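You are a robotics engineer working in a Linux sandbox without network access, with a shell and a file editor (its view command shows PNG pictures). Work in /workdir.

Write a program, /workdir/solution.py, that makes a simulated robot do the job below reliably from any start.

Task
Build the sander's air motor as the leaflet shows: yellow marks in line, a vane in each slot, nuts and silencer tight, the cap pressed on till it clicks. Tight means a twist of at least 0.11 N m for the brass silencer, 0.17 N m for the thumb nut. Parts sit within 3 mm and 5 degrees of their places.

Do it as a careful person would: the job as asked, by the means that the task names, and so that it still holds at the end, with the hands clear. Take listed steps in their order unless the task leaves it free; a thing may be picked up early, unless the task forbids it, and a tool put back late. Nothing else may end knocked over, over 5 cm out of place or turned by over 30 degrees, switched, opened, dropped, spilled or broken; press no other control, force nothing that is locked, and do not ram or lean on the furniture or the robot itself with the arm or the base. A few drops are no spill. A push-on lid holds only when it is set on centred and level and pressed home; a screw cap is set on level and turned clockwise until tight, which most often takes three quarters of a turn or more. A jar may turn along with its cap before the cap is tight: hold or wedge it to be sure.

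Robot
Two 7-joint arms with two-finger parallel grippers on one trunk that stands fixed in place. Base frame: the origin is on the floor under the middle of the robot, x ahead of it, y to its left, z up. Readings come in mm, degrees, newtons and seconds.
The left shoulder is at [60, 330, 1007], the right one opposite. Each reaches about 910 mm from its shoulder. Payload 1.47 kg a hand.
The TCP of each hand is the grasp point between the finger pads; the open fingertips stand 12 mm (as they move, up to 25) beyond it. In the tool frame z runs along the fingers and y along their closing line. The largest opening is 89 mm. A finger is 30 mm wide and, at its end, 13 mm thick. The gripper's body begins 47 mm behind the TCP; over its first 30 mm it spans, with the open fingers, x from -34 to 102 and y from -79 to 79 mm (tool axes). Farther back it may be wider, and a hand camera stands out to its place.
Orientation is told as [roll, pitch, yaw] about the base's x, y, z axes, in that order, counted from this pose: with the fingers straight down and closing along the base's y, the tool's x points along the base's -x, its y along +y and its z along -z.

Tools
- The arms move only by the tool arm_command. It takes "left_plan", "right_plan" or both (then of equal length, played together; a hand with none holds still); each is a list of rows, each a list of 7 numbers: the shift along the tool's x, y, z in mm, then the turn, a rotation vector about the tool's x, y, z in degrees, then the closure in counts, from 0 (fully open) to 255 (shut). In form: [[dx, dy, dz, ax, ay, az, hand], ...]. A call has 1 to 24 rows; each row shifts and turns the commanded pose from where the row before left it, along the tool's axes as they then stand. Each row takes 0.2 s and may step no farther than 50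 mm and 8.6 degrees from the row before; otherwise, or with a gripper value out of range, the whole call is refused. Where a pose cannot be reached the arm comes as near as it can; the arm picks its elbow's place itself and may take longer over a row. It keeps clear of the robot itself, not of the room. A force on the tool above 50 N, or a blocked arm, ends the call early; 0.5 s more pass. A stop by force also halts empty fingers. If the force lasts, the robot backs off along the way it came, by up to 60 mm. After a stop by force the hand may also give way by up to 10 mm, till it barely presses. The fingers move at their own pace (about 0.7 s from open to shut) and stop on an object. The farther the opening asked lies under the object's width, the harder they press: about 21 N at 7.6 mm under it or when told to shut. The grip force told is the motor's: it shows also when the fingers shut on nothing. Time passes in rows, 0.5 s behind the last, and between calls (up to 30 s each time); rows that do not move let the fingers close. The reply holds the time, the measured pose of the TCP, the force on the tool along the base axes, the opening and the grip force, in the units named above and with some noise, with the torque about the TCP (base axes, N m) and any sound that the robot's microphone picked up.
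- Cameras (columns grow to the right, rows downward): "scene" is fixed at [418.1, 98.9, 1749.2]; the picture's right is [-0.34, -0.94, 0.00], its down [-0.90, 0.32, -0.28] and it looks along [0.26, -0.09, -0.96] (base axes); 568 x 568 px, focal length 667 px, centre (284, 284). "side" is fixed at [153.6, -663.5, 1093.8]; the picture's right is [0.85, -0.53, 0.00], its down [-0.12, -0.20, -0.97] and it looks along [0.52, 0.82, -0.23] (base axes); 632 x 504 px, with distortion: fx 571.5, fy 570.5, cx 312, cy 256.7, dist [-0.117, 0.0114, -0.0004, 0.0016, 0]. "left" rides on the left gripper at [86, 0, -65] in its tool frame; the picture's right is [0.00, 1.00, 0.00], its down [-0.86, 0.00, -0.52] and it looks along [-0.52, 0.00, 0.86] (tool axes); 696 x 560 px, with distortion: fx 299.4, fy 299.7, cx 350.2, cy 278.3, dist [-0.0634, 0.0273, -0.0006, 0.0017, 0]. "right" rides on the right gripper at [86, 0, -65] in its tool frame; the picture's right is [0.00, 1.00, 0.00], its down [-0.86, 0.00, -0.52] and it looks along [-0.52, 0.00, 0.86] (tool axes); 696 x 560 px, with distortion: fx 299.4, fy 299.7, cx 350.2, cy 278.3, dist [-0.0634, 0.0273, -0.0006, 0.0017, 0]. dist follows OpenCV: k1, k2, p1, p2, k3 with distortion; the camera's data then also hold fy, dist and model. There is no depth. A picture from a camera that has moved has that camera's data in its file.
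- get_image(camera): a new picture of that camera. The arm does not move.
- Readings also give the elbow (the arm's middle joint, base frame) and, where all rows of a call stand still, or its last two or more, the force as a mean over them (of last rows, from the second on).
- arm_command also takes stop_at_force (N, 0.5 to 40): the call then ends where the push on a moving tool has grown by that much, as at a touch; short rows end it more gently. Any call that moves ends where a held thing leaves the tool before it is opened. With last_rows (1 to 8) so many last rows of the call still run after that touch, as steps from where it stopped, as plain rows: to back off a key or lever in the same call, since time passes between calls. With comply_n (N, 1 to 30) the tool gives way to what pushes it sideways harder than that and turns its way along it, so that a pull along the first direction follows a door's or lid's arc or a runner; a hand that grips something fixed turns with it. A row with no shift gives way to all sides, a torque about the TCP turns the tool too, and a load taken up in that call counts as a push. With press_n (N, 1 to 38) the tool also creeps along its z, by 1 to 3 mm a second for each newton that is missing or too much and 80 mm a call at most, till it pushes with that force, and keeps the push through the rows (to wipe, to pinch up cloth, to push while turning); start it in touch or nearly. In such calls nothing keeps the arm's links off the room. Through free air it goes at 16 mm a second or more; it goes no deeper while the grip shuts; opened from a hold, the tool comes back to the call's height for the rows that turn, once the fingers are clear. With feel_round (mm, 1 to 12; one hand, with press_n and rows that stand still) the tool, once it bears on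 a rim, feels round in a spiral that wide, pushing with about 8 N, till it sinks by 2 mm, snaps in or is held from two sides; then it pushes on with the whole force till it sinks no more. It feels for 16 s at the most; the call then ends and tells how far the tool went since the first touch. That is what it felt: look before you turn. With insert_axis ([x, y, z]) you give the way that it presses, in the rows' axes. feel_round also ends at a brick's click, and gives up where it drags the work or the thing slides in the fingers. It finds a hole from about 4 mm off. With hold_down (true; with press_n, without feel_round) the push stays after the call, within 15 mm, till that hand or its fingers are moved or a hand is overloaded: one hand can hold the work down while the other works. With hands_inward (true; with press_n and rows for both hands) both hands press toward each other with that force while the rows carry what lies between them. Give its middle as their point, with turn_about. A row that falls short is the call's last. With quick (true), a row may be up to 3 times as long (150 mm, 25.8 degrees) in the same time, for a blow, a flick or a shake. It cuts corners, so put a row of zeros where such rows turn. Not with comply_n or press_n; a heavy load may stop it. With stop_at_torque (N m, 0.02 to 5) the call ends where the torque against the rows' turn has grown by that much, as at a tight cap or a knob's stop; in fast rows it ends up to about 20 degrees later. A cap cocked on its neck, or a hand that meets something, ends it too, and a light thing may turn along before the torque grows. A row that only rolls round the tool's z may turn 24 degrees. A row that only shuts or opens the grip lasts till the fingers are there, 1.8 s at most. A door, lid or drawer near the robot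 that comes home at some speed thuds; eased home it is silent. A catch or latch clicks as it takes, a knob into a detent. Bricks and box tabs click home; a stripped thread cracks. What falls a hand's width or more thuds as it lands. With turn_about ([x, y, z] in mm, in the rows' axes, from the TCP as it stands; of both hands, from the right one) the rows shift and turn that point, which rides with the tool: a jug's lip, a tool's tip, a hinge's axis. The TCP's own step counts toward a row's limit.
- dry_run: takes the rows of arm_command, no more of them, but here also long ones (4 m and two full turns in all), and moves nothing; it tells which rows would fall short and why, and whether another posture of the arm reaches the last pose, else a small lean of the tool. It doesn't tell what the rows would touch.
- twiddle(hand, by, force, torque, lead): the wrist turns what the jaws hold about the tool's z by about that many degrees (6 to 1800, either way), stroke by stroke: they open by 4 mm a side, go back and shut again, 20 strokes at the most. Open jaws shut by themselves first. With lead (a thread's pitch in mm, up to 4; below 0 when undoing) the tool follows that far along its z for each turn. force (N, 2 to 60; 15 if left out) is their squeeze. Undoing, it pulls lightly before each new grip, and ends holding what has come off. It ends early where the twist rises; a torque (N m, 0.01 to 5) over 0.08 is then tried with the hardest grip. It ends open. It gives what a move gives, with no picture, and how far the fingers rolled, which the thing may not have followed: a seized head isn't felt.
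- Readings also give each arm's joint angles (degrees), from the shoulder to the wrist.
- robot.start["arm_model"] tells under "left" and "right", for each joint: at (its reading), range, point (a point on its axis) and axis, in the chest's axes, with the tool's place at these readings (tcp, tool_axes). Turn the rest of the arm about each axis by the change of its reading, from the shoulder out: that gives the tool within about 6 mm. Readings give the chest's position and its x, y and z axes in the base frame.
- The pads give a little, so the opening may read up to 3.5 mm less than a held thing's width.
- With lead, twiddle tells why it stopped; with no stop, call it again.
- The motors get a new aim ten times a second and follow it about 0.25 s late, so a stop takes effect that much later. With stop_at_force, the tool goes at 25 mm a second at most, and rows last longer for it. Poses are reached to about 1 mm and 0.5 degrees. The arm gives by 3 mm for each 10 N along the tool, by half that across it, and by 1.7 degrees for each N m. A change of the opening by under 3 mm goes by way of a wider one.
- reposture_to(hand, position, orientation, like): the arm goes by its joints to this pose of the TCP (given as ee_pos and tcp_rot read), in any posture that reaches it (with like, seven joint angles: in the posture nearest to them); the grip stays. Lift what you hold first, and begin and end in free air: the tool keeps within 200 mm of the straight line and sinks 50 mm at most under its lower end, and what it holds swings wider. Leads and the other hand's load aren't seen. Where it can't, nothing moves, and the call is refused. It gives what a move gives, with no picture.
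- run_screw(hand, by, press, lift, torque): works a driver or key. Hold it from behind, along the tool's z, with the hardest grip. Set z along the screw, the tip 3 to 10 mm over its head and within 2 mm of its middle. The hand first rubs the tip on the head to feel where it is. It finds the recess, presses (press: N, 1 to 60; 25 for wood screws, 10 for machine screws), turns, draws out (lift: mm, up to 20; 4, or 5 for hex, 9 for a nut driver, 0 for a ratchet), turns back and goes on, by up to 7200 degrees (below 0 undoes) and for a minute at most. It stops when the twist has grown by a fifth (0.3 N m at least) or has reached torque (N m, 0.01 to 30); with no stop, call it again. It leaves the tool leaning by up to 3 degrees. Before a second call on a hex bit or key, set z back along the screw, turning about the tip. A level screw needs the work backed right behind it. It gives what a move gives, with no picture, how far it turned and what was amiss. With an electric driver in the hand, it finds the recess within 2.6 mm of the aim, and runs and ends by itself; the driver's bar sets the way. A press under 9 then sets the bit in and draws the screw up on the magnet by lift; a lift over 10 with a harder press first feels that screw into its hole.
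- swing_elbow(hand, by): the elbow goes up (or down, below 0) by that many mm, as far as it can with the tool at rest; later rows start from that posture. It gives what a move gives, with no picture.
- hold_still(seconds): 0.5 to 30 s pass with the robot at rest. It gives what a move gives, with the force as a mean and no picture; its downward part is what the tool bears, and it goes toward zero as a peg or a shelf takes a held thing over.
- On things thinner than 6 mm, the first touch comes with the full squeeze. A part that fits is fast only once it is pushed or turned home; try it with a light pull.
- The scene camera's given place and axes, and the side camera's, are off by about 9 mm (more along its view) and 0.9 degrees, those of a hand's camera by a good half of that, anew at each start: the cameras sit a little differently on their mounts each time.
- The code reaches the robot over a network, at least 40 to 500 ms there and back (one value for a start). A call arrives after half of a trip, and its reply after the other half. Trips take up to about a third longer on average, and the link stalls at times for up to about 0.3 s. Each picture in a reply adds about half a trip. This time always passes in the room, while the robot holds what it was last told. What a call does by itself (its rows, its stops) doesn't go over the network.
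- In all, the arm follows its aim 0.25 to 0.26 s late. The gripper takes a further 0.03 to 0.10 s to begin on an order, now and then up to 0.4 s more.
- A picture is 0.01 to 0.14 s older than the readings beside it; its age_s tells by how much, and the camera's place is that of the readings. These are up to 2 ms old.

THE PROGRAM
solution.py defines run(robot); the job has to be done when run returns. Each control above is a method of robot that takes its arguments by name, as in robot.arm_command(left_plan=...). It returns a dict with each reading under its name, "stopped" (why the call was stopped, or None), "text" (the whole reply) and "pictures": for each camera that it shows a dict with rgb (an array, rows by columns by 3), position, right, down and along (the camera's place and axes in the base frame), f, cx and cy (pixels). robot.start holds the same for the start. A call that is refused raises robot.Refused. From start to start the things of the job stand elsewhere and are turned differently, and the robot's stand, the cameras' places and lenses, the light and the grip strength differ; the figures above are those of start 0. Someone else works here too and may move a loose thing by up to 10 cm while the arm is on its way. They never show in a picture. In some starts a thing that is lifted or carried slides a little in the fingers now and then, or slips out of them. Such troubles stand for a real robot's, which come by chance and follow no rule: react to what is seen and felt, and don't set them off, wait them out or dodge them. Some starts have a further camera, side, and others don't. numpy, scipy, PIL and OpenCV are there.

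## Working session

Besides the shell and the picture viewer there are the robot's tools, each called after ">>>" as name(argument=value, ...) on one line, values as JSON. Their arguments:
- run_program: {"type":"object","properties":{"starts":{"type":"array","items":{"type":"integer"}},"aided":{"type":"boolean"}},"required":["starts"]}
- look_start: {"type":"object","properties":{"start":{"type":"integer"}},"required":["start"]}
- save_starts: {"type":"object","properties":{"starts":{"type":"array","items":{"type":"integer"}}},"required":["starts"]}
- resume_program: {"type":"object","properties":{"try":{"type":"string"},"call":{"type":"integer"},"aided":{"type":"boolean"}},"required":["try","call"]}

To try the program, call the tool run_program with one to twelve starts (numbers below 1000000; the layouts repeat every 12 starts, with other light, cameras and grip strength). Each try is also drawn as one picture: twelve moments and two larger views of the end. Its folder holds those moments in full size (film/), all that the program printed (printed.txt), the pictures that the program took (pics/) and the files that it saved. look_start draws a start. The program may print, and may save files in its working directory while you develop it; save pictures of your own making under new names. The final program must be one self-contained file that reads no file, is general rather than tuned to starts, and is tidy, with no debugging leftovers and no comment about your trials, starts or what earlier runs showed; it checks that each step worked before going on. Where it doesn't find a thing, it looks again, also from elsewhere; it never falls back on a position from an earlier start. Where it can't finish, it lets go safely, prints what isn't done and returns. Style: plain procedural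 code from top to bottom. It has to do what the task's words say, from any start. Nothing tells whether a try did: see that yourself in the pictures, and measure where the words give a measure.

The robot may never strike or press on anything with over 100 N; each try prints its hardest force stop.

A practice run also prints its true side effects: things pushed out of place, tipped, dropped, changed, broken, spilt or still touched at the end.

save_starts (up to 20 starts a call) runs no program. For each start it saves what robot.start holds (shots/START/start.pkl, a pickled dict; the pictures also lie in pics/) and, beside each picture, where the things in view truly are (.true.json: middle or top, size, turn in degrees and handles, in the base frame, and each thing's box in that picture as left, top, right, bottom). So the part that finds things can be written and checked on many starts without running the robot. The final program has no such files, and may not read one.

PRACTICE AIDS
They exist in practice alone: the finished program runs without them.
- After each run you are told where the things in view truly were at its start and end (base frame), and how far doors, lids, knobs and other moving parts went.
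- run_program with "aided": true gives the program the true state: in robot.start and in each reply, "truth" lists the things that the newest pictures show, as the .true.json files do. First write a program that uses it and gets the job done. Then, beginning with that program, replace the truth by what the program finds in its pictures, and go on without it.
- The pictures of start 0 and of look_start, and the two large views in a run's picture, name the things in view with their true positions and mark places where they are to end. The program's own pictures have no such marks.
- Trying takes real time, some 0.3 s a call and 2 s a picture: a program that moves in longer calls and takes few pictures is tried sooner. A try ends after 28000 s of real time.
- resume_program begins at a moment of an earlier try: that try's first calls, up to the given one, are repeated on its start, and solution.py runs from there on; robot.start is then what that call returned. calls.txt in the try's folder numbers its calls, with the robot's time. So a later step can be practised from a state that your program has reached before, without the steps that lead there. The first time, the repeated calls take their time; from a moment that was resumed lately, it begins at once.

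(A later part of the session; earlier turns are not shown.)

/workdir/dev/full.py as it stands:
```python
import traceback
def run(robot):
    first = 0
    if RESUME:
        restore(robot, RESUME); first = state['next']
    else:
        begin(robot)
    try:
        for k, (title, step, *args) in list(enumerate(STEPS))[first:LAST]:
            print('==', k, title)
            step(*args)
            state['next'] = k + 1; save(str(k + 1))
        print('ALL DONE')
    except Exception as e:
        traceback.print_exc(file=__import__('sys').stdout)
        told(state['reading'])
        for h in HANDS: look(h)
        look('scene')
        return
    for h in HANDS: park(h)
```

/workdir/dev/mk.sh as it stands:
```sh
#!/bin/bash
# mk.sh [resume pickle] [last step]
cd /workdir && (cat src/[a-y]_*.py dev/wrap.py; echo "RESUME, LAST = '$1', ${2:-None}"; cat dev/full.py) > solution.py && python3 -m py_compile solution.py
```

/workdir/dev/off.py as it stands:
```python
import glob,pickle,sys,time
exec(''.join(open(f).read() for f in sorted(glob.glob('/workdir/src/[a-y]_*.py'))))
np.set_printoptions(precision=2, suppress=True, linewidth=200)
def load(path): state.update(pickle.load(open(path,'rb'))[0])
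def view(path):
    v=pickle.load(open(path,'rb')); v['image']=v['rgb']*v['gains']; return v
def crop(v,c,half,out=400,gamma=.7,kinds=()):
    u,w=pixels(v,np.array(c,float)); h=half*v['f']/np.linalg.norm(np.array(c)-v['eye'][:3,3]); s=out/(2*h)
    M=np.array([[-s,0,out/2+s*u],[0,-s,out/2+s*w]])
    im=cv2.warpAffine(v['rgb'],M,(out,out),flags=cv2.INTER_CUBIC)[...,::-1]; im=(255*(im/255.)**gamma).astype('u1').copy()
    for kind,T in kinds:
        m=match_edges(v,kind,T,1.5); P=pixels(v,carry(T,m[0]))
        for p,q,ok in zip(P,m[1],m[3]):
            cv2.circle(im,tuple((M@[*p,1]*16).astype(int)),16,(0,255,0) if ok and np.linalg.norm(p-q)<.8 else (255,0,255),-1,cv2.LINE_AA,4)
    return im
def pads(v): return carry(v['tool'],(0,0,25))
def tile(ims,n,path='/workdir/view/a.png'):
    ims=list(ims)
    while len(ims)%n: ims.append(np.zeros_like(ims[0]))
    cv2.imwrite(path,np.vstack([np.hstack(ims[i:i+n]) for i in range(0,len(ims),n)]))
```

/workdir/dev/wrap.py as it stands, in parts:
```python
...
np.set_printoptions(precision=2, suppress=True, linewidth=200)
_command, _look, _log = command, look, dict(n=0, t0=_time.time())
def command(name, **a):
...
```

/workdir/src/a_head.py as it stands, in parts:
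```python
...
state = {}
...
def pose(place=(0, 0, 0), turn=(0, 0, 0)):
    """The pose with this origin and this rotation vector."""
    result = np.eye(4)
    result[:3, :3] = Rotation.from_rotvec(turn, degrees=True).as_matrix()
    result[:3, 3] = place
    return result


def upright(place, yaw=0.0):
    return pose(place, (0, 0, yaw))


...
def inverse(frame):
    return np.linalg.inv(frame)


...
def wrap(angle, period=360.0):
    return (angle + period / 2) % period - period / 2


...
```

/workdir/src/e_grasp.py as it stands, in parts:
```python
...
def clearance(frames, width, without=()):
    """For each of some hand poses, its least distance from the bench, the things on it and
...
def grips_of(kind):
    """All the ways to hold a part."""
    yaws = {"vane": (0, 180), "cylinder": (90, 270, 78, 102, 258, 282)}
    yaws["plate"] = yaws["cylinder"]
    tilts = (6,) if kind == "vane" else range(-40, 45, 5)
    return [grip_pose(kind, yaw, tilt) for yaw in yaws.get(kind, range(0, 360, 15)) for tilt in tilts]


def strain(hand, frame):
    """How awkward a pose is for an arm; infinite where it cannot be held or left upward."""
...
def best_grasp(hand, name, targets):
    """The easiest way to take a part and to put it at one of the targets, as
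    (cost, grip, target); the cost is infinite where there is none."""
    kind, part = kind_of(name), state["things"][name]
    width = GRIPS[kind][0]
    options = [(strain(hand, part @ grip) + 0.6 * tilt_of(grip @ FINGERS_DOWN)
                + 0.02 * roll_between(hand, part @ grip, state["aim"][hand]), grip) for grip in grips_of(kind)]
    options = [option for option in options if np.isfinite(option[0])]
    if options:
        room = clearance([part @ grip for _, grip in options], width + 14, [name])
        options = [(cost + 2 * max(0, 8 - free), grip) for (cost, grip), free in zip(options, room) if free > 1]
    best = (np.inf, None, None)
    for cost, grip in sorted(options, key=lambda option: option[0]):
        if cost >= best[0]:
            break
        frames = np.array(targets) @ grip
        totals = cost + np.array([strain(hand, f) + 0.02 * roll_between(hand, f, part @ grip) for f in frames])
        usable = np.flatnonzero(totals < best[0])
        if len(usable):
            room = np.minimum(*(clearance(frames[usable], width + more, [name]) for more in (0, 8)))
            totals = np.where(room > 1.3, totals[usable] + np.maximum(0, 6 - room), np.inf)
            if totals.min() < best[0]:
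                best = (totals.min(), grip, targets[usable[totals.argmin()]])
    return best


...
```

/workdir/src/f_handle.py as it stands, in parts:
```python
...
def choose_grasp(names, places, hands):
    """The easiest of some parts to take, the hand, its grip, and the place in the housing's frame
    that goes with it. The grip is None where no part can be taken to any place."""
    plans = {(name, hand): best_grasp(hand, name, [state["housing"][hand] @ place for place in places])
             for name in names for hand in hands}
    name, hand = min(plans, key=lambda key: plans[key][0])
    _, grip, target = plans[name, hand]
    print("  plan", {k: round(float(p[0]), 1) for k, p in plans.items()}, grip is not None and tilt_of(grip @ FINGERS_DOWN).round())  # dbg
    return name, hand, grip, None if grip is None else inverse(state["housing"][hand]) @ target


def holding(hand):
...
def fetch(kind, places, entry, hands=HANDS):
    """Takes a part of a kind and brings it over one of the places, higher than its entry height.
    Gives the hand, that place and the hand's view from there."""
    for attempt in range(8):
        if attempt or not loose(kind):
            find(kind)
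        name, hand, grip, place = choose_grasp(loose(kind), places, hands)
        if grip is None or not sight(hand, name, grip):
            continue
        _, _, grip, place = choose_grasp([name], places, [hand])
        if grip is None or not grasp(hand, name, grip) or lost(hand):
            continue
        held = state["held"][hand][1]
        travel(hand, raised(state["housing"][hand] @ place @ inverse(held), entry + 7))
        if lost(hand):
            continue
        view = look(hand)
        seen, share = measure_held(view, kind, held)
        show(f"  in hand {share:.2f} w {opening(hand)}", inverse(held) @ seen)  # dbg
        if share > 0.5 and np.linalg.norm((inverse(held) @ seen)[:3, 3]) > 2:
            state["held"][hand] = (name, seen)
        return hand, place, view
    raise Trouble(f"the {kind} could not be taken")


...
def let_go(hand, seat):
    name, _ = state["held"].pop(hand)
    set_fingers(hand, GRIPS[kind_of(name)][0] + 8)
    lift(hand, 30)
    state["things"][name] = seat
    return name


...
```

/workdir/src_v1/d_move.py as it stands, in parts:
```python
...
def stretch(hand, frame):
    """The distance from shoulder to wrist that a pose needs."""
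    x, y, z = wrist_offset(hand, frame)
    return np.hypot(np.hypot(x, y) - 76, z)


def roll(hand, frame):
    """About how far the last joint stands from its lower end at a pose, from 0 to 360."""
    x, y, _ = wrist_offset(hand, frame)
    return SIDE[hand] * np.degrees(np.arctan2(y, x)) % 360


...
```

```bash
cd /workdir; ls -la --time-style=full-iso runs/020_start1/printed.txt runs/020_start2/printed.txt runs/020_start2/state_1.pkl runs/020_start1/state_1.pkl; grep -v "survey" runs/020_start1/printed.txt | cut -c1-170 | head -60; echo; grep -v "survey" runs/020_start2/printed.txt | cut -c1-170 | head -120
```

```text
-rw-r--r-- 1 agent agent  7554 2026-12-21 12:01:42.748246675 +0000 runs/020_start1/printed.txt
-rw-r--r-- 1 agent agent  6820 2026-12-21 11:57:47.495670002 +0000 runs/020_start1/state_1.pkl
-rw-r--r-- 1 agent agent 11100 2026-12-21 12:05:57.500255454 +0000 runs/020_start2/printed.txt
-rw-r--r-- 1 agent agent  6816 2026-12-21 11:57:39.178813329 +0000 runs/020_start2/state_1.pkl
== 0 getting ready
housing 0.96 [681.5   43.93 740.  ] [ 0.   0.  -0.2]
cal right [679.   55.2 775.5] 0.98
cal right [684.8  56.9 776.4] 0.99
cal right [685.2  62.3 776.8] 0.95
cal right [680.2  65.  777.1] 0.95
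cal right [676.1  61.4 775.7] 0.93
calibrated right [-1.31  2.97  1.05 -0.52 -0.12 -0.12 -0.9  15.86 -0.67 -0.    0.    0.47] [680.66  59.79 777.33] 0.15
cal left [678.4  54.9 772.7] 0.99
cal left [676.4  58.7 772.2] 0.98
cal left [678.1  63.7 773.3] 0.99
cal left [683.9  62.3 773.6] 0.99
cal left [684.2  57.5 773.7] 0.92
calibrated left [ 0.26  0.3  -5.6   0.54  0.43  0.19 -2.34 15.71 -0.68 -0.    0.    0.4 ] [679.22  59.64 777.32] 0.142
SAVED 1 call 24 sim 61.1 real 85
== 1 lower bearing
  plan {('bearing 1', 'left'): 4.8, ('bearing 1', 'right'): inf, ('bearing 2', 'left'): 4.8, ('bearing 2', 'right'): inf} 0.0
  bearing 1 seen 1.00 off 1.7 [535.94 258.87 740.  ] [-0.  0.  0.]
  plan {('bearing 1', 'left'): 4.5} 0.0
  in hand 1.00 w 31.3 [ 0.16  0.14 -0.38] [-0.  -0.5 -0. ]
  lower (0, 0) False F [-0.3 -0.8 -1.2] [0.13 0.05 6.38] [-0.3  0.2 -0.1]
  touch left -0.12291999143724297 [ 0.8  0.  -0.2]
  pressed -0.12291999143724297 [-5.6  3.4 13.6] 
SAVED 2 call 41 sim 101.6 real 150
== 2 rotor
  plan {('rotor', 'left'): 10.8, ('rotor', 'right'): inf} 15.0
  rotor seen 0.84 off 2.1 [797.59 223.28 750.  ] [ 0.  -0.  11.9]
  plan {('rotor', 'left'): 9.3} 15.0
  in hand 0.90 w 40.1 [ 0.77 -0.94 -0.18] [ 0.  -0.2  0.1]
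  lower (0, 0) False F [ 0.6 -1.2  2.8] [ 0.34 -0.02 -0.32] [-0.1 -0.1  0. ]
  rotor seated 0.95 [-0.47 -0.33 -0.  ] [0.  0.  0.4]
SAVED 3 call 54 sim 127.3 real 202
== 3 cylinder
  plan {('cylinder', 'left'): 2.5, ('cylinder', 'right'): 31.1} 0.0
  cylinder seen 0.12 off 9.0 [683.86 246.17 740.  ] [  0.  -0. -29.]
  plan {('cylinder', 'left'): 1.9, ('cylinder', 'right'): inf} 0.0
  cylinder seen 0.79 off 1.0 [728.87 321.08 740.  ] [ -0.    0.  -33.6]
  plan {('cylinder', 'left'): 1.2} 0.0
  in hand 0.63 w 58.8 [ 0.15 -0.77 -0.1 ] [-0.2 -0.4  0.1]
  lower (0, 0) False F [-2.6  1.1  7. ] [ 0.62 -0.55 -0.13] [ 0.1  0.  -0.2]
  cylinder seated 0.79 [-0.1   0.11 -0.  ] [-0.  -0.  -0.1]
  rotor 0.91 was 0.4 [ -0.53  -0.13 -21.8 ] [-0.  -0.   0.5]
SAVED 4 call 73 sim 167.1 real 277
== 4 vane 1
  plan {('vane 1', 'right'): inf, ('vane 2', 'right'): inf, ('vane 3', 'right'): inf, ('vane 4', 'right'): inf, ('vane 5', 'right'): inf} False
  plan {('vane 1', 'right'): inf, ('vane 2', 'right'): inf, ('vane 3', 'right'): inf, ('vane 4', 'right'): inf, ('vane 5', 'right'): inf} False
  plan {('vane 1', 'right'): inf, ('vane 2', 'right'): inf, ('vane 3', 'right'): inf, ('vane 4', 'right'): inf, ('vane 5', 'right'): inf} False
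  plan {('vane 1', 'right'): inf, ('vane 2', 'right'): inf, ('vane 3', 'right'): inf, ('vane 4', 'right'): inf, ('vane 5', 'right'): inf} False
  plan {('vane 1', 'right'): inf, ('vane 2', 'right'): inf, ('vane 3', 'right'): inf, ('vane 4', 'right'): inf, ('vane 5', 'right'): inf} False
  plan {('vane 1', 'right'): inf, ('vane 2', 'right'): inf, ('vane 3', 'right'): inf, ('vane 4', 'right'): inf, ('vane 5', 'right'): inf} False
  plan {('vane 1', 'right'): inf, ('vane 2', 'right'): inf, ('vane 3', 'right'): inf, ('vane 4', 'right'): inf, ('vane 5', 'right'): inf} False
  plan {('vane 1', 'right'): inf, ('vane 2', 'right'): inf, ('vane 3', 'right'): inf, ('vane 4', 'right'): inf, ('vane 5', 'right'): inf} False
Traceback (most recent call last):
  File "solution.py", line 1315, in run
    step(*args)
    ~~~~^^^^^^^
  File "solution.py", line 1171, in fit_vane
    hand, place, view = fetch("vane", [slot(angle) @ upright((0, 0, 0), yaw) for yaw in (0, 180)], 17.5, ["right"])
                        ~~~~~^^^^^^^^^^^^^^^^^^^^^^^^^^^^^^^^^^^^^^^^^^^^^^^^^^^^^^^^^^^^^^^^^^^^^^^^^^^^^^^^^^^^^^
  File "solution.py", line 1002, in fetch

== 0 getting ready
housing 0.92 [689.   61.5 740. ] [ 0.   0.  -1.5]
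cal right [678.2  54.  783.7] 0.99
cal right [682.9  56.4 785. ] 0.96
cal right [683.3  63.4 784.7] 0.94
cal right [676.   64.3 784.3] 0.93
cal right [673.5  60.  783.6] 0.89
calibrated right [ 0.19  0.54  7.   -0.51 -0.28 -0.33 -9.34 -1.84  1.13 -0.    0.    1.48] [679.62  59.9  779.13] 0.168
cal left [674.5  59.4 778.3] 0.95
cal left [677.1  64.  777.9] 0.93
cal left [682.7  62.3 779.7] 0.95
cal left [682.1  57.5 780.9] 0.97
cal left [678.2  55.2 779.6] 0.87
calibrated left [ 5.46 -0.75  3.03  0.14 -0.24 -0.17 -9.61 -2.55 -1.78 -0.    0.    1.59] [679.33  59.2  776.22] 0.183
SAVED 1 call 25 sim 57.5 real 76
== 1 lower bearing
  plan {('bearing 1', 'left'): 4.8, ('bearing 1', 'right'): 28.4, ('bearing 2', 'left'): 4.8, ('bearing 2', 'right'): 10.2} 0.0
  bearing 1 seen 0.97 off 2.8 [623.42 283.33 740.  ] [-0.  0.  0.]
  plan {('bearing 1', 'left'): 4.6} 0.0
  in hand 0.93 w 31.0 [ 0.5   0.35 -1.13] [-0.4  0.1 -0. ]
  lower (0, 0) False F [-2.1 -0.9  0.4] [-0.49 -0.53  7.38] [-0.2  0.2  0. ]
  touch left 0.679155245380457 [0.2 0.5 0.3]
  pressed 0.679155245380457 [-6.6  2.8 14.8] 
SAVED 2 call 42 sim 91.4 real 129
== 2 rotor
  plan {('rotor', 'left'): 8.7, ('rotor', 'right'): inf} 10.0
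  rotor seen 0.74 off 2.2 [781.78 188.06 750.  ] [  0.    0.  -11.9]
  plan {('rotor', 'left'): 8.4} 10.0
  in hand 0.70 w 39.7 [ 0.7  -0.38 -2.16] [-0.3 -0.4  2.5]
  lower (0, 0) False F [ 2.1 -1.7  0.9] [ 1.18 -0.1  -0.08] [-0.1 -0.5 -0. ]
  rotor seated 0.88 [-0.42 -0.19  0.  ] [-0.   0.   0.6]
SAVED 3 call 55 sim 113.2 real 168
== 3 cylinder
  plan {('cylinder', 'left'): 2.5, ('cylinder', 'right'): inf} 0.0
  cylinder seen 0.54 off 3.1 [736.36 312.06 740.  ] [ -0.    0.  -32.1]
  plan {('cylinder', 'left'): 1.1} 0.0
  LOST cylinder 0.2
   | time: 125.7 | left joints allow a turn about the tool's z of: [100.0, -280.0] | stopped in row 9 (left hand): the held thing left the tool; the commanded pose is now
  plan {('cylinder', 'left'): 1.6, ('cylinder', 'right'): inf} 0.0
  cylinder seen 0.46 off 3.7 [691.46 332.19 740.  ] [ -0.    0.  -30.2]
  plan {('cylinder', 'left'): 1.1} 0.0
  in hand 0.60 w 58.7 [ 0.26 -0.52 -1.28] [-0.2 -0.3 -0.3]
  lower (0, 0) False F [ 0.6 -0.9  4.5] [1.02 0.1  0.89] [-0.2 -0.   0.1]
  cylinder seated 0.70 [-0.55  0.36 -0.01] [-0.  -0.  -0.2]
  rotor 0.80 was -29.4 [ -0.82  -0.11 -21.8 ] [  0.   -0.  -29.5]
SAVED 4 call 80 sim 155.1 real 243
== 4 vane 1
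  plan {('vane 1', 'right'): 12.1, ('vane 2', 'right'): 12.1, ('vane 3', 'right'): 12.1, ('vane 4', 'right'): 12.1, ('vane 5', 'right'): 12.1} 6.0
  vane 1 seen 1.00 off 5.0 [ 592.91 -158.68  748.  ] [0.  0.  3.8]
  plan {('vane 1', 'right'): 10.4} 6.0
  in hand 0.00 w 3.6 [-0.  0.  0.] [-0.  0.  0.]
  rotor 1.00 for 186.5 [ -0.39   0.13 -21.8 ] [   0.    -0.  -173.7]
  lower (0, 0) False F [ 1.1 -0.3  0.1] [0.25 0.34 0.77] [-0.1 -0.1  0.2]
  swung [-1.7 -0.4  0.5]
SAVED 5 call 95 sim 182.3 real 286
== 5 vane 2
  plan {('vane 2', 'right'): 11.8, ('vane 3', 'right'): 11.8, ('vane 4', 'right'): 11.8, ('vane 5', 'right'): 11.8} 6.0
  vane 2 seen 1.00 off 3.8 [ 593.64 -195.75  748.  ] [0.  0.  2.2]
  plan {('vane 2', 'right'): 10.9} 6.0
  in hand 0.00 w 3.6 [0. 0. 0.] [ 0. -0.  0.]
  rotor 1.00 for 231.0 [  0.93   0.4  -21.8 ] [   0.     0.  -128.7]
  lower (0, 0) False F [-0.4 -0.6 -0.5] [ 0.02 -0.42 -0.53] [ 0.   0.3 -0. ]
  swung [-1.5 -0.6  0.6]
SAVED 6 call 109 sim 204.1 real 332
== 6 vane 3
  plan {('vane 3', 'right'): 11.8, ('vane 4', 'right'): 11.8, ('vane 5', 'right'): 11.8} 6.0
  vane 3 seen 1.00 off 3.8 [ 594.98 -233.73  748.  ] [-0.  -0.   1.7]
  plan {('vane 3', 'right'): 10.8} 6.0
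  LOST vane 3 0.2
   | time: 216.1 | right joints allow a turn about the tool's z of: [210.0, -150.0] | heard: thud | stopped in row 12 (right hand): the held thing left the tool; the comm
  plan {('vane 3', 'right'): 12.7, ('vane 4', 'right'): 12.5, ('vane 5', 'right'): 12.3} 6.0
  vane 5 seen 1.00 off 3.5 [ 596.45 -309.61  748.  ] [0. 0. 1.]
  plan {('vane 5', 'right'): 10.6} 6.0
  in hand 1.00 w 3.5 [ 0.02 -0.4   0.15] [-0.  -0.2 -0.9]
  rotor 1.00 for 231.0 [  1.01   0.83 -21.8 ] [   0.    0. -131.]
  lower (0, 0) False F [-0.4  0.3  0. ] [-0.01 -0.54  0.85] [-0.2  0.  -0.1]
  swung [-2.7 -0.4  1.2]
SAVED 7 call 133 sim 244.0 real 406
== 7 vane 4
  plan {('vane 3', 'right'): 11.8, ('vane 4', 'right'): 11.8} 6.0
  vane 3 seen 0.00 off 10.3 [ 588.16 -239.13  748.  ] [0.  0.  0.9]
  plan {('vane 3', 'right'): 12.7, ('vane 4', 'right'): 12.5} 6.0
  vane 4 seen 1.00 off 3.5 [ 595.76 -272.79  748.  ] [-0.  -0.   1.8]
  plan {('vane 4', 'right'): 10.7} 6.0
  in hand 0.00 w 3.7 [0. 0. 0.] [0. 0. 0.]
  rotor 1.00 for 231.0 [  0.76   0.96 -21.8 ] [   0.     0.  -129.3]
  lower (0, 0) False F [-0.9 -1.3 -0.2] [ 0.18 -0.38  0.79] [-0.1  0.  -0.1]
  swung [-1.2 -1.6  0. ]
SAVED 8 call 151 sim 274.6 real 460
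== 8 vane 5
  plan {('vane 3', 'right'): 11.8} 6.0
  vane 3 seen 0.00 off 5.1 [ 588.16 -230.63  748.  ] [ 0.  0. -3.]
  plan {('vane 3', 'right'): 12.7} 6.0
  vane 3 seen 0.00 off 8.9 [ 589. -239.  748.] [0.  0.  4.8]
  plan {('vane 3', 'right'): 12.7} 6.0
  vane 3 seen 0.00 off 4.1 [ 589. -232.  748.] [0.  0.  4.8]
  plan {('vane 3', 'right'): 12.7} 6.0
  vane 3 seen 0.00 off 11.4 [ 602. -238.  748.] [0.  0.  0.8]
  plan {('vane 3', 'right'): 12.7} 6.0
  vane 3 seen 0.37 off 9.1 [ 602.06 -230.9   748.  ] [-0.   0.   1.4]
  plan {('vane 3', 'right'): 12.7} 6.0
  vane 3 seen 0.00 off 9.0 [ 602. -231.  748.] [0.  0.  0.8]
  plan {('vane 3', 'right'): 12.7} 6.0
  vane 3 seen 0.33 off 2.3 [ 595.3  -230.95  748.  ] [-0.   0.   0.5]
  plan {('vane 3', 'right'): 12.7} 6.0
  vane 3 seen 0.00 off 4.0 [ 589. -231.  748.] [ 0.   0.  -3.2]
Traceback (most recent call last):
  File "solution.py", line 1315, in run
    step(*args)
    ~~~~^^^^^^^
  File "solution.py", line 1171, in fit_vane
    hand, place, view = fetch("vane", [slot(angle) @ upright((0, 0, 0), yaw) for yaw in (0, 180)], 17.5, ["right"])
                        ~~~~~^^^^^^^^^^^^^^^^^^^^^^^^^^^^^^^^^^^^^^^^^^^^^^^^^^^^^^^^^^^^^^^^^^^^^^^^^^^^^^^^^^^^^^
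  File "solution.py", line 1002, in fetch
    raise Trouble(f"the {kind} could not be taken")
<run_path>.Trouble: the vane could not be taken
   | time: 340.5 | right joints allow a turn about the tool's z of: [210.0, -180.0] {'stopped': None}
```

```bash
cd /workdir && sed -n '48,70p;105,118p' runs/020_start2/trace.txt | cut -c1-330; ls runs/020_start2 runs/020_start2/film | head -90 | paste -sd' '
```

```text
68 136.8 arm_com l 3  [693.0, 334.1, 795.5] [-0.2, -0.4, 71.7] F [0.1, 0.1, -0.3] T [-0.02, -0.02, 0.01] w 72.6 0.1 J7 -95.6 
69 138.6 arm_com l 6 {'stop_at_force': 6} [692.3, 333.9, 773.9] [-0.2, -0.4, 71.7] F [0.5, 0.1, -0.1] T [-0.03, 0.03, 0.0] w 72.6 0.1 J7 -95.1 
70 140.4 arm_com l 1  [692.5, 333.9, 774.2] [-0.2, -0.4, 71.7] F [-0.6, 0.0, 0.5] T [0.03, 0.0, -0.01] w 58.7 28.0 J7 -95.1 
71 141.6 arm_com l 3  [691.1, 334.2, 803.9] [-0.2, -0.4, 71.7] F [-0.5, 0.4, -1.9] T [-0.03, -0.03, 0.01] w 58.7 27.9 J7 -95.8 
72 145.0 arm_com l 14  [679.8, 62.3, 869.7] [-0.2, -0.4, 102.0] F [0.2, -0.2, -1.6] T [0.01, 0.03, 0.02] w 58.7 27.8 J7 -45.9 
74 146.2 arm_com l 1  [679.4, 61.7, 865.9] [-0.2, -0.4, 102.0] F [0.1, 0.4, -2.2] T [0.03, 0.01, 0.02] w 58.7 28.0 J7 -45.8 
75 151.7 arm_com l 24 {'stop_at_force': 7.0} [679.8, 61.3, 812.0] [-0.2, -0.2, 102.1] F [1.3, -2.2, 1.3] T [-0.03, 0.04, 0.09] w 58.7 28.2 J7 -45.0 
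76 152.5 arm_com l 1 {'stop_at_force': 7.0} [679.8, 61.3, 812.0] [-0.2, -0.2, 102.1] F [0.6, -0.9, 4.5] T [-0.03, 0.11, 0.06] w 58.7 28.0 J7 -44.5 
77 153.9 arm_com l 1  [679.8, 61.3, 812.0] [-0.2, -0.3, 102.1] F [0.4, -0.4, 0.4] T [0.01, 0.0, 0.03] w 67.2 0.1 J7 -44.5 
78 155.1 arm_com l 3  [679.7, 61.7, 838.1] [-0.2, -0.3, 102.1] F [0.1, -0.9, 0.4] T [0.0, 0.02, 0.0] w 67.2 0.1 J7 -45.0 
81 159.7 arm_com l 17  [398.4, 467.9, 998.8] [-0.1, -0.3, 119.8] F [1.0, 0.1, -0.6] T [0.03, 0.0, 0.02] w 67.2 0.0 J7 -83.7 
82 163.9 arm_com r 14  [579.9, -152.7, 832.4] [0.3, 6.0, -179.0] F [0.6, -0.3, 0.4] T [-0.01, 0.02, 0.01] w 33.6 0.0 J7 -16.5 
84 165.3 arm_com r 3  [580.5, -158.8, 815.2] [0.0, 6.1, -176.2] F [0.4, 0.0, 0.0] T [0.05, 0.01, 0.01] w 17.7 0.1 J7 -21.2 
85 167.1 arm_com r 6 {'stop_at_force': 6} [580.9, -158.4, 793.3] [0.0, 6.1, -176.2] F [-0.6, -0.1, -0.2] T [0.01, 0.0, -0.01] w 17.7 0.2 J7 -22.3 
86 168.2 arm_com r 1  [580.9, -158.7, 793.3] [0.0, 6.1, -176.3] F [0.3, -0.6, 0.3] T [-0.02, 0.02, -0.02] w 3.6 25.7 J7 -22.3 
87 169.4 arm_com r 3  [582.3, -159.4, 823.4] [0.0, 6.1, -176.2] F [0.4, -0.4, -0.3] T [0.05, -0.01, 0.03] w 3.6 25.2 J7 -20.8 
88 172.4 arm_com r 12  [652.4, 57.3, 865.4] [0.0, 6.1, -173.5] F [-0.6, -0.3, 1.1] T [0.01, -0.01, -0.02] w 3.6 25.2 J7 7.5 
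90 173.5 arm_com r 1  [652.6, 57.0, 859.6] [0.1, 6.1, -173.6] F [0.8, 0.1, -0.2] T [-0.02, 0.02, -0.02] w 3.6 24.7 J7 7.3 
91 177.2 arm_com r 15 {'stop_at_force': 4} [653.6, 57.5, 840.4] [0.1, 6.1, -173.5] F [1.1, -0.3, 0.1] T [0.03, -0.02, -0.01] w 3.6 25.2 J7 6.9 
92 180.0 arm_com r 11  [656.3, 70.2, 840.2] [0.1, 5.9, 156.2] F [-1.7, -0.4, 0.5] T [-0.02, 0.09, -0.03] w 3.6 25.4 J7 42.5 
93 181.0 arm_com r 1  [656.3, 70.2, 840.1] [0.1, 5.9, 156.2] F [0.0, 1.1, 0.2] T [-0.01, -0.01, 0.03] w 12.1 0.0 J7 42.5 
94 182.3 arm_com r 3  [656.5, 70.6, 870.1] [0.1, 5.9, 156.2] F [-0.2, 0.1, -1.1] T [-0.01, 0.01, -0.01] w 12.1 0.2 J7 43.7 
96 185.4 arm_com r 11  [580.4, -192.9, 832.1] [-0.2, 6.2, -179.2] F [-1.1, 0.3, -0.6] T [0.04, -0.01, 0.02] w 33.8 0.2 J7 -21.4 
143 261.3 arm_com r 3  [582.7, -273.5, 823.7] [0.1, 5.9, -178.2] F [0.0, 0.0, 1.3] T [0.0, -0.02, 0.02] w 3.7 24.5 J7 28.9 
144 264.9 arm_com r 15  [663.5, 39.7, 863.7] [0.2, 6.2, -128.9] F [-0.6, -0.2, 0.4] T [0.01, 0.03, 0.02] w 3.7 25.6 J7 -2.7 
146 265.9 arm_com r 1  [663.4, 40.6, 859.3] [0.1, 6.1, -129.4] F [0.0, -0.1, 0.5] T [-0.02, 0.02, 0.01] w 3.7 25.4 J7 -2.1 
147 269.6 arm_com r 15 {'stop_at_force': 4} [664.0, 40.4, 840.3] [0.1, 6.0, -129.4] F [-0.9, -1.3, -0.2] T [-0.04, 0.02, -0.03] w 3.7 25.3 J7 -1.8 
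148 272.4 arm_com r 11  [656.7, 71.5, 840.2] [-0.1, 6.0, 155.9] F [-1.2, -1.6, 0.0] T [-0.03, 0.04, -0.01] w 3.7 25.7 J7 71.7 
149 273.4 arm_com r 1  [656.7, 71.5, 840.1] [-0.1, 6.0, 156.0] F [0.1, -0.4, -0.4] T [-0.01, 0.01, 0.03] w 12.0 0.1 J7 71.7 
150 274.6 arm_com r 3  [657.0, 71.5, 869.8] [-0.1, 6.0, 155.9] F [-0.9, 1.3, -0.9] T [0.04, -0.05, 0.02] w 12.0 0.0 J7 70.4 
152 277.9 arm_com r 12  [579.4, -231.1, 833.9] [-0.1, 6.2, -179.2] F [0.2, -0.4, -0.4] T [0.0, 0.03, 0.0] w 33.7 0.0 J7 34.4 
154 281.2 arm_com r 12  [400.8, -469.7, 998.8] [0.0, 0.1, -119.9] F [0.0, -0.8, 0.5] T [-0.03, 0.0, 0.04] w 33.7 0.0 J7 -95.5 
156 286.6 arm_com r 12  [581.6, -231.9, 833.1] [0.1, 5.9, -179.2] F [1.0, -0.9, 0.0] T [0.02, -0.01, 0.03] w 33.7 0.0 J7 33.8 
158 289.9 arm_com r 12  [399.4, -470.3, 1001.1] [0.0, 0.2, -119.9] F [0.8, -0.3, 0.2] T [-0.01, 0.0, -0.01] w 33.7 0.1 J7 -95.1 
160 295.5 arm_com r 13  [582.0, -230.9, 832.1] [0.2, 5.9, -179.0] F [-0.8, 0.3, 0.1] T [0.01, 0.01, -0.01] w 33.7 0.0 J7 33.8 
162 299.0 arm_com r 13  [401.4, -469.9, 1000.8] [0.1, 0.0, -120.1] F [0.3, -0.5, 0.3] T [-0.03, 0.01, -0.02] w 33.7 0.0 J7 -95.2 
164 304.9 arm_com r 12  [581.9, -230.3, 833.7] [-0.2, 5.9, -179.2] F [-0.7, 0.0, 0.3] T [-0.01, 0.03, -0.03] w 33.7 0.1 J7 33.7 
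runs/020_start2: calls.txt film film.png pics printed.txt solution.py state_1.pkl state_2.pkl state_3.pkl state_4.pkl state_5.pkl state_6.pkl state_7.pkl state_8.pkl trace.txt v0004.pkl v0006.pkl v0008.pkl v0010.pkl v0012.pkl v0014.pkl v0017.pkl v0019.pkl v0021.pkl v0023.pkl v0025.pkl v0027.pkl v0033.pkl v0044.pkl v0050.pkl v0055.pkl v0057.pkl v0063.pkl v0065.pkl v0067.pkl v0073.pkl v0079.pkl v0080.pkl v0083.pkl v0089.pkl v0095.pkl v0097.pkl v0103.pkl v0109.pkl v0111.pkl v0117.pkl v0119.pkl v0121.pkl v0127.pkl v0133.pkl v0135.pkl v0137.pkl v0139.pkl v0145.pkl v0151.pkl v0153.pkl v0155.pkl v0157.pkl v0159.pkl v0161.pkl v0163.pkl v0165.pkl v0167.pkl v0169.pkl v0171.pkl v0173.pkl v0175.pkl v0177.pkl v0179.pkl v0181.pkl v0182.pkl v0183.pkl v0184.pkl  runs/020_start2/film: 00_0s.png 01_26s.png 02_51s.png 03_78s.png 04_102s.png 05_129s.png 06_164s.png 07_207s.png 08_247s.png 09_281s.png 10_317s.png 11_341s.png
```

View /workdir/runs/020_start2/film.png

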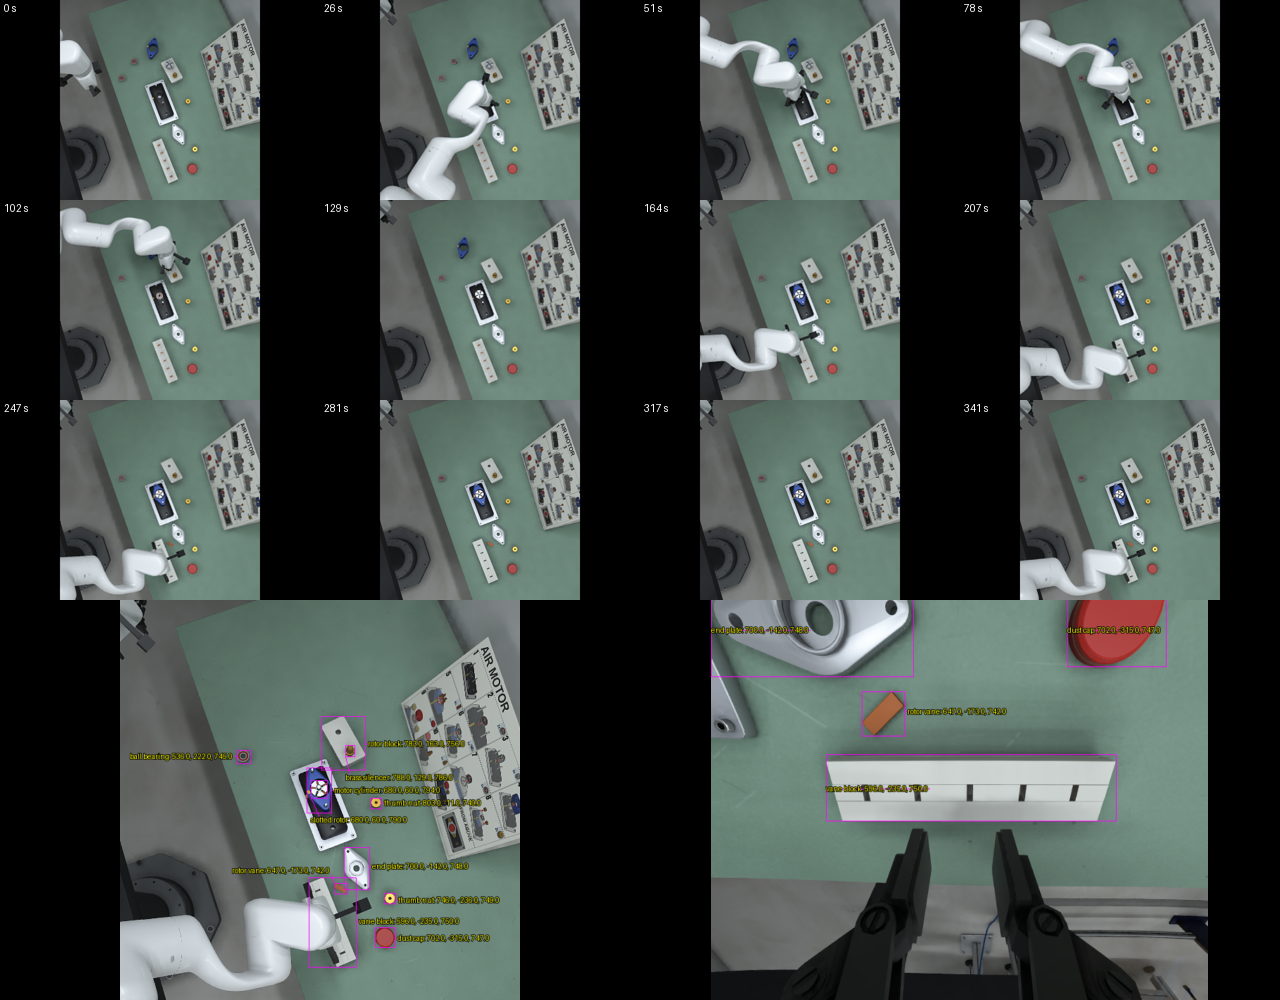

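```bash
cd /workdir && grep -n -B4 -A1 "left the tool" runs/020_start2/trace.txt | cut -c1-420
```

```text
41-58 118.6 arm_com l 3  [736.0, 310.9, 794.5] [0.1, 0.0, 69.6] F [0.3, -0.1, 0.1] T [0.0, 0.0, 0.03] w 72.9 0.0 J7 -97.3 
42-59 120.4 arm_com l 6 {'stop_at_force': 6} [735.8, 312.5, 772.9] [0.1, 0.0, 69.6] F [0.5, -0.1, 0.3] T [-0.01, 0.02, 0.03] w 72.9 0.1 J7 -97.1 
43-60 122.1 arm_com l 1  [736.1, 312.4, 774.1] [0.0, 0.0, 69.6] F [-1.1, 0.0, 3.5] T [0.0, -0.08, 0.01] w 58.7 27.9 J7 -97.2 
44-61 123.5 arm_com l 3  [735.8, 311.3, 802.1] [0.1, 0.0, 69.6] F [-0.1, -0.5, -2.4] T [0.0, 0.02, 0.0] w 58.7 27.9 J7 -97.5 
45:62 125.7 arm_com l 14  [719.6, 246.0, 896.3] [0.0, 0.3, 78.3] F [-1.2, -2.5, -0.5] T [0.21, -0.05, -0.03] w 0.2 23.0 J7 -84.2 stopped in row 9 (left hand): the held thing left the tool; the commanded pose is now the measured one stopped in row 9 (left hand):the held thing left the tool; the commanded pose is now the measured one
46-64 129.2 arm_com l 13  [399.8, 472.4, 1001.5] [-0.3, 0.0, 119.9] F [0.1, -0.4, -0.2] T [-0.02, 0.03, 0.02] w 0.2 22.9 J7 -89.1 
--
82-112 208.8 arm_com r 3  [584.7, -235.0, 815.3] [0.0, 6.0, -178.3] F [-0.9, -0.7, 0.5] T [-0.02, -0.03, -0.02] w 17.8 0.0 J7 -26.9 
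83-113 210.7 arm_com r 6 {'stop_at_force': 6} [583.6, -234.7, 792.8] [0.0, 6.0, -178.3] F [-0.2, -0.1, 0.4] T [-0.01, -0.03, 0.0] w 17.8 0.1 J7 -28.4 
84-114 211.9 arm_com r 1  [583.1, -234.2, 793.0] [0.0, 6.0, -178.3] F [-0.3, 0.1, -0.3] T [0.02, -0.02, 0.03] w 3.8 25.3 J7 -28.3 
85-115 213.1 arm_com r 3  [583.3, -233.5, 823.3] [0.0, 6.0, -178.3] F [0.5, -0.7, -0.9] T [0.0, 0.0, 0.03] w 3.8 25.1 J7 -26.4 
86:116 216.1 arm_com r 14  [644.2, -18.3, 907.2] [-0.2, 5.2, -139.3] F [0.7, 0.3, -0.8] T [-0.1, -0.07, -0.02] w 0.2 23.3 J7 -35.5 stopped in row 12 (right hand): the held thing left the tool; the commanded pose is now the measured one heard:thud stopped in row 12 (right hand):the held thing left the tool; the commanded pose is now the measured one
87-118 220.1 arm_com r 16  [399.9, -470.4, 1001.0] [0.2, 0.0, -120.2] F [-0.1, 0.5, -0.3] T [0.04, 0.02, 0.02] w 0.2 22.8 J7 -99.1 
```

```bash
cd /workdir
cat > /tmp/t.py <<'E'
exec(open('/workdir/dev/off.py').read())
load('/workdir/runs/020_start1/state_4.pkl')
H=state['housing']['right']
print(state['slots'], list(state['things']))
for a in range(150,240,6):
  for y in (0,180):
    T=H@upright((0,0,14.5),a)@pose((14.2,0,0))@upright((0,0,0),y)
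    for g in grips_of('vane'):
        f=T@g
        if y==0: print(a,y,round(strain('right',f),1),round(stretch('right',f)),round(roll('right',f)),[clearance([f],3.6+m,['vane 1']).round(1) for m in (0,8)], end=' | ')
  print()
for g in grips_of('vane'):
    f=state['things']['vane 2']@g; print(strain('right',f),roll('right',f),clearance([f],17.6,['vane 2']))
E
python3 /tmp/t.py
```

```text
0.48772261323759547 ['housing', 'rotor block', 'vane block', 'bearing 1', 'rotor', 'bearing 2', 'silencer', 'vane 1', 'vane 2', 'vane 3', 'vane 4', 'vane 5', 'plate', 'nut 1', 'nut 2', 'cap', 'cylinder']
150 0 inf 638 245 [array([1.1]), array([2.5])] | 150 0 inf 673 61 [array([-2.6]), array([-0.1])] | 
156 0 7.1 634 239 [array([1.1]), array([2.5])] | 156 0 inf 675 55 [array([-2.7]), array([-0.])] | 
162 0 4.8 629 233 [array([1.]), array([2.5])] | 162 0 inf 677 49 [array([-2.7]), array([0.1])] | 
168 0 2.8 625 226 [array([1.]), array([2.5])] | 168 0 inf 679 43 [array([-2.7]), array([0.2])] | 
174 0 0.9 621 220 [array([1.]), array([2.5])] | 174 0 inf 681 37 [array([-2.6]), array([0.3])] | 
180 0 0.0 618 214 [array([1.]), array([2.5])] | 180 0 inf 682 31 [array([-2.6]), array([0.4])] | 
186 0 0.0 615 208 [array([1.]), array([2.5])] | 186 0 inf 683 25 [array([-2.5]), array([0.5])] | 
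192 0 0.0 613 201 [array([1.]), array([2.5])] | 192 0 inf 684 20 [array([-2.6]), array([0.4])] | 
198 0 0.0 611 195 [array([1.]), array([2.5])] | 198 0 inf 685 14 [array([-2.7]), array([0.3])] | 
204 0 0.0 610 188 [array([1.]), array([2.5])] | 204 0 inf 685 8 [array([-2.7]), array([0.2])] | 
210 0 0.0 610 182 [array([1.]), array([2.5])] | 210 0 inf 686 2 [array([-2.7]), array([0.1])] | 
216 0 0.0 610 176 [array([1.1]), array([2.5])] | 216 0 inf 686 356 [array([-2.7]), array([-0.])] | 
222 0 0.0 611 169 [array([1.1]), array([2.4])] | 222 0 inf 685 350 [array([-2.6]), array([-0.1])] | 
228 0 0.0 612 163 [array([1.2]), array([1.7])] | 228 0 inf 685 344 [array([-2.6]), array([-0.2])] | 
234 0 0.0 614 156 [array([1.3]), array([1.5])] | 234 0 inf 684 338 [array([-2.7]), array([-0.3])] | 
3.4739621648834516 18.420126117055162 [6.86]
0.0 201.05060227162167 [6.86]
```

```bash
cd /workdir && python3 - <<'E'
s=open('src/f_handle.py').read()
s=s.replace('''    plans = {(name, hand): best_grasp(hand, name, [state["housing"][hand] @ place for place in places])
             for name in names for hand in hands}''','''    housing = state["things"]["housing"]
    plans = {(name, hand): best_grasp(hand, name, [housing @ place for place in places]) for name in names for hand in hands}''')
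s=s.replace('''inverse(state["housing"][hand]) @ target

''','''inverse(housing) @ target

''')
s=s.replace('''    state["things"][name] = seat
    return name''','''    state["things"][name] = state["things"]["housing"] @ inverse(state["housing"][hand]) @ seat
    return name''')
open('src/f_handle.py','w').write(s)
s=open('src/e_grasp.py').read()
s=s.replace("room > 1.3","room > 0.8")
open('src/e_grasp.py','w').write(s)
s=open('dev/wrap.py').read()
s=s.replace("_command, _look","""_print = print
def print(*a, **k):
    if 'file' in k: return _print(*a, **k)
    with open('log.txt', 'a') as f: _print(*a, file=f)
_command, _look""",1)
open('dev/wrap.py','w').write(s)
s=open('dev/full.py').read()
s=s.replace("print('ALL DONE')","print('ALL DONE'); _print('ALL DONE')").replace("traceback.print_exc(file=__import__('sys').stdout)","print(traceback.format_exc()); _print('FAILED', title, repr(e))")
open('dev/full.py','w').write(s)
E
sed -i 's/for attempt in range(8):/for attempt in range(4):/' src/f_handle.py; dev/mk.sh
```

```text
(no output)
```

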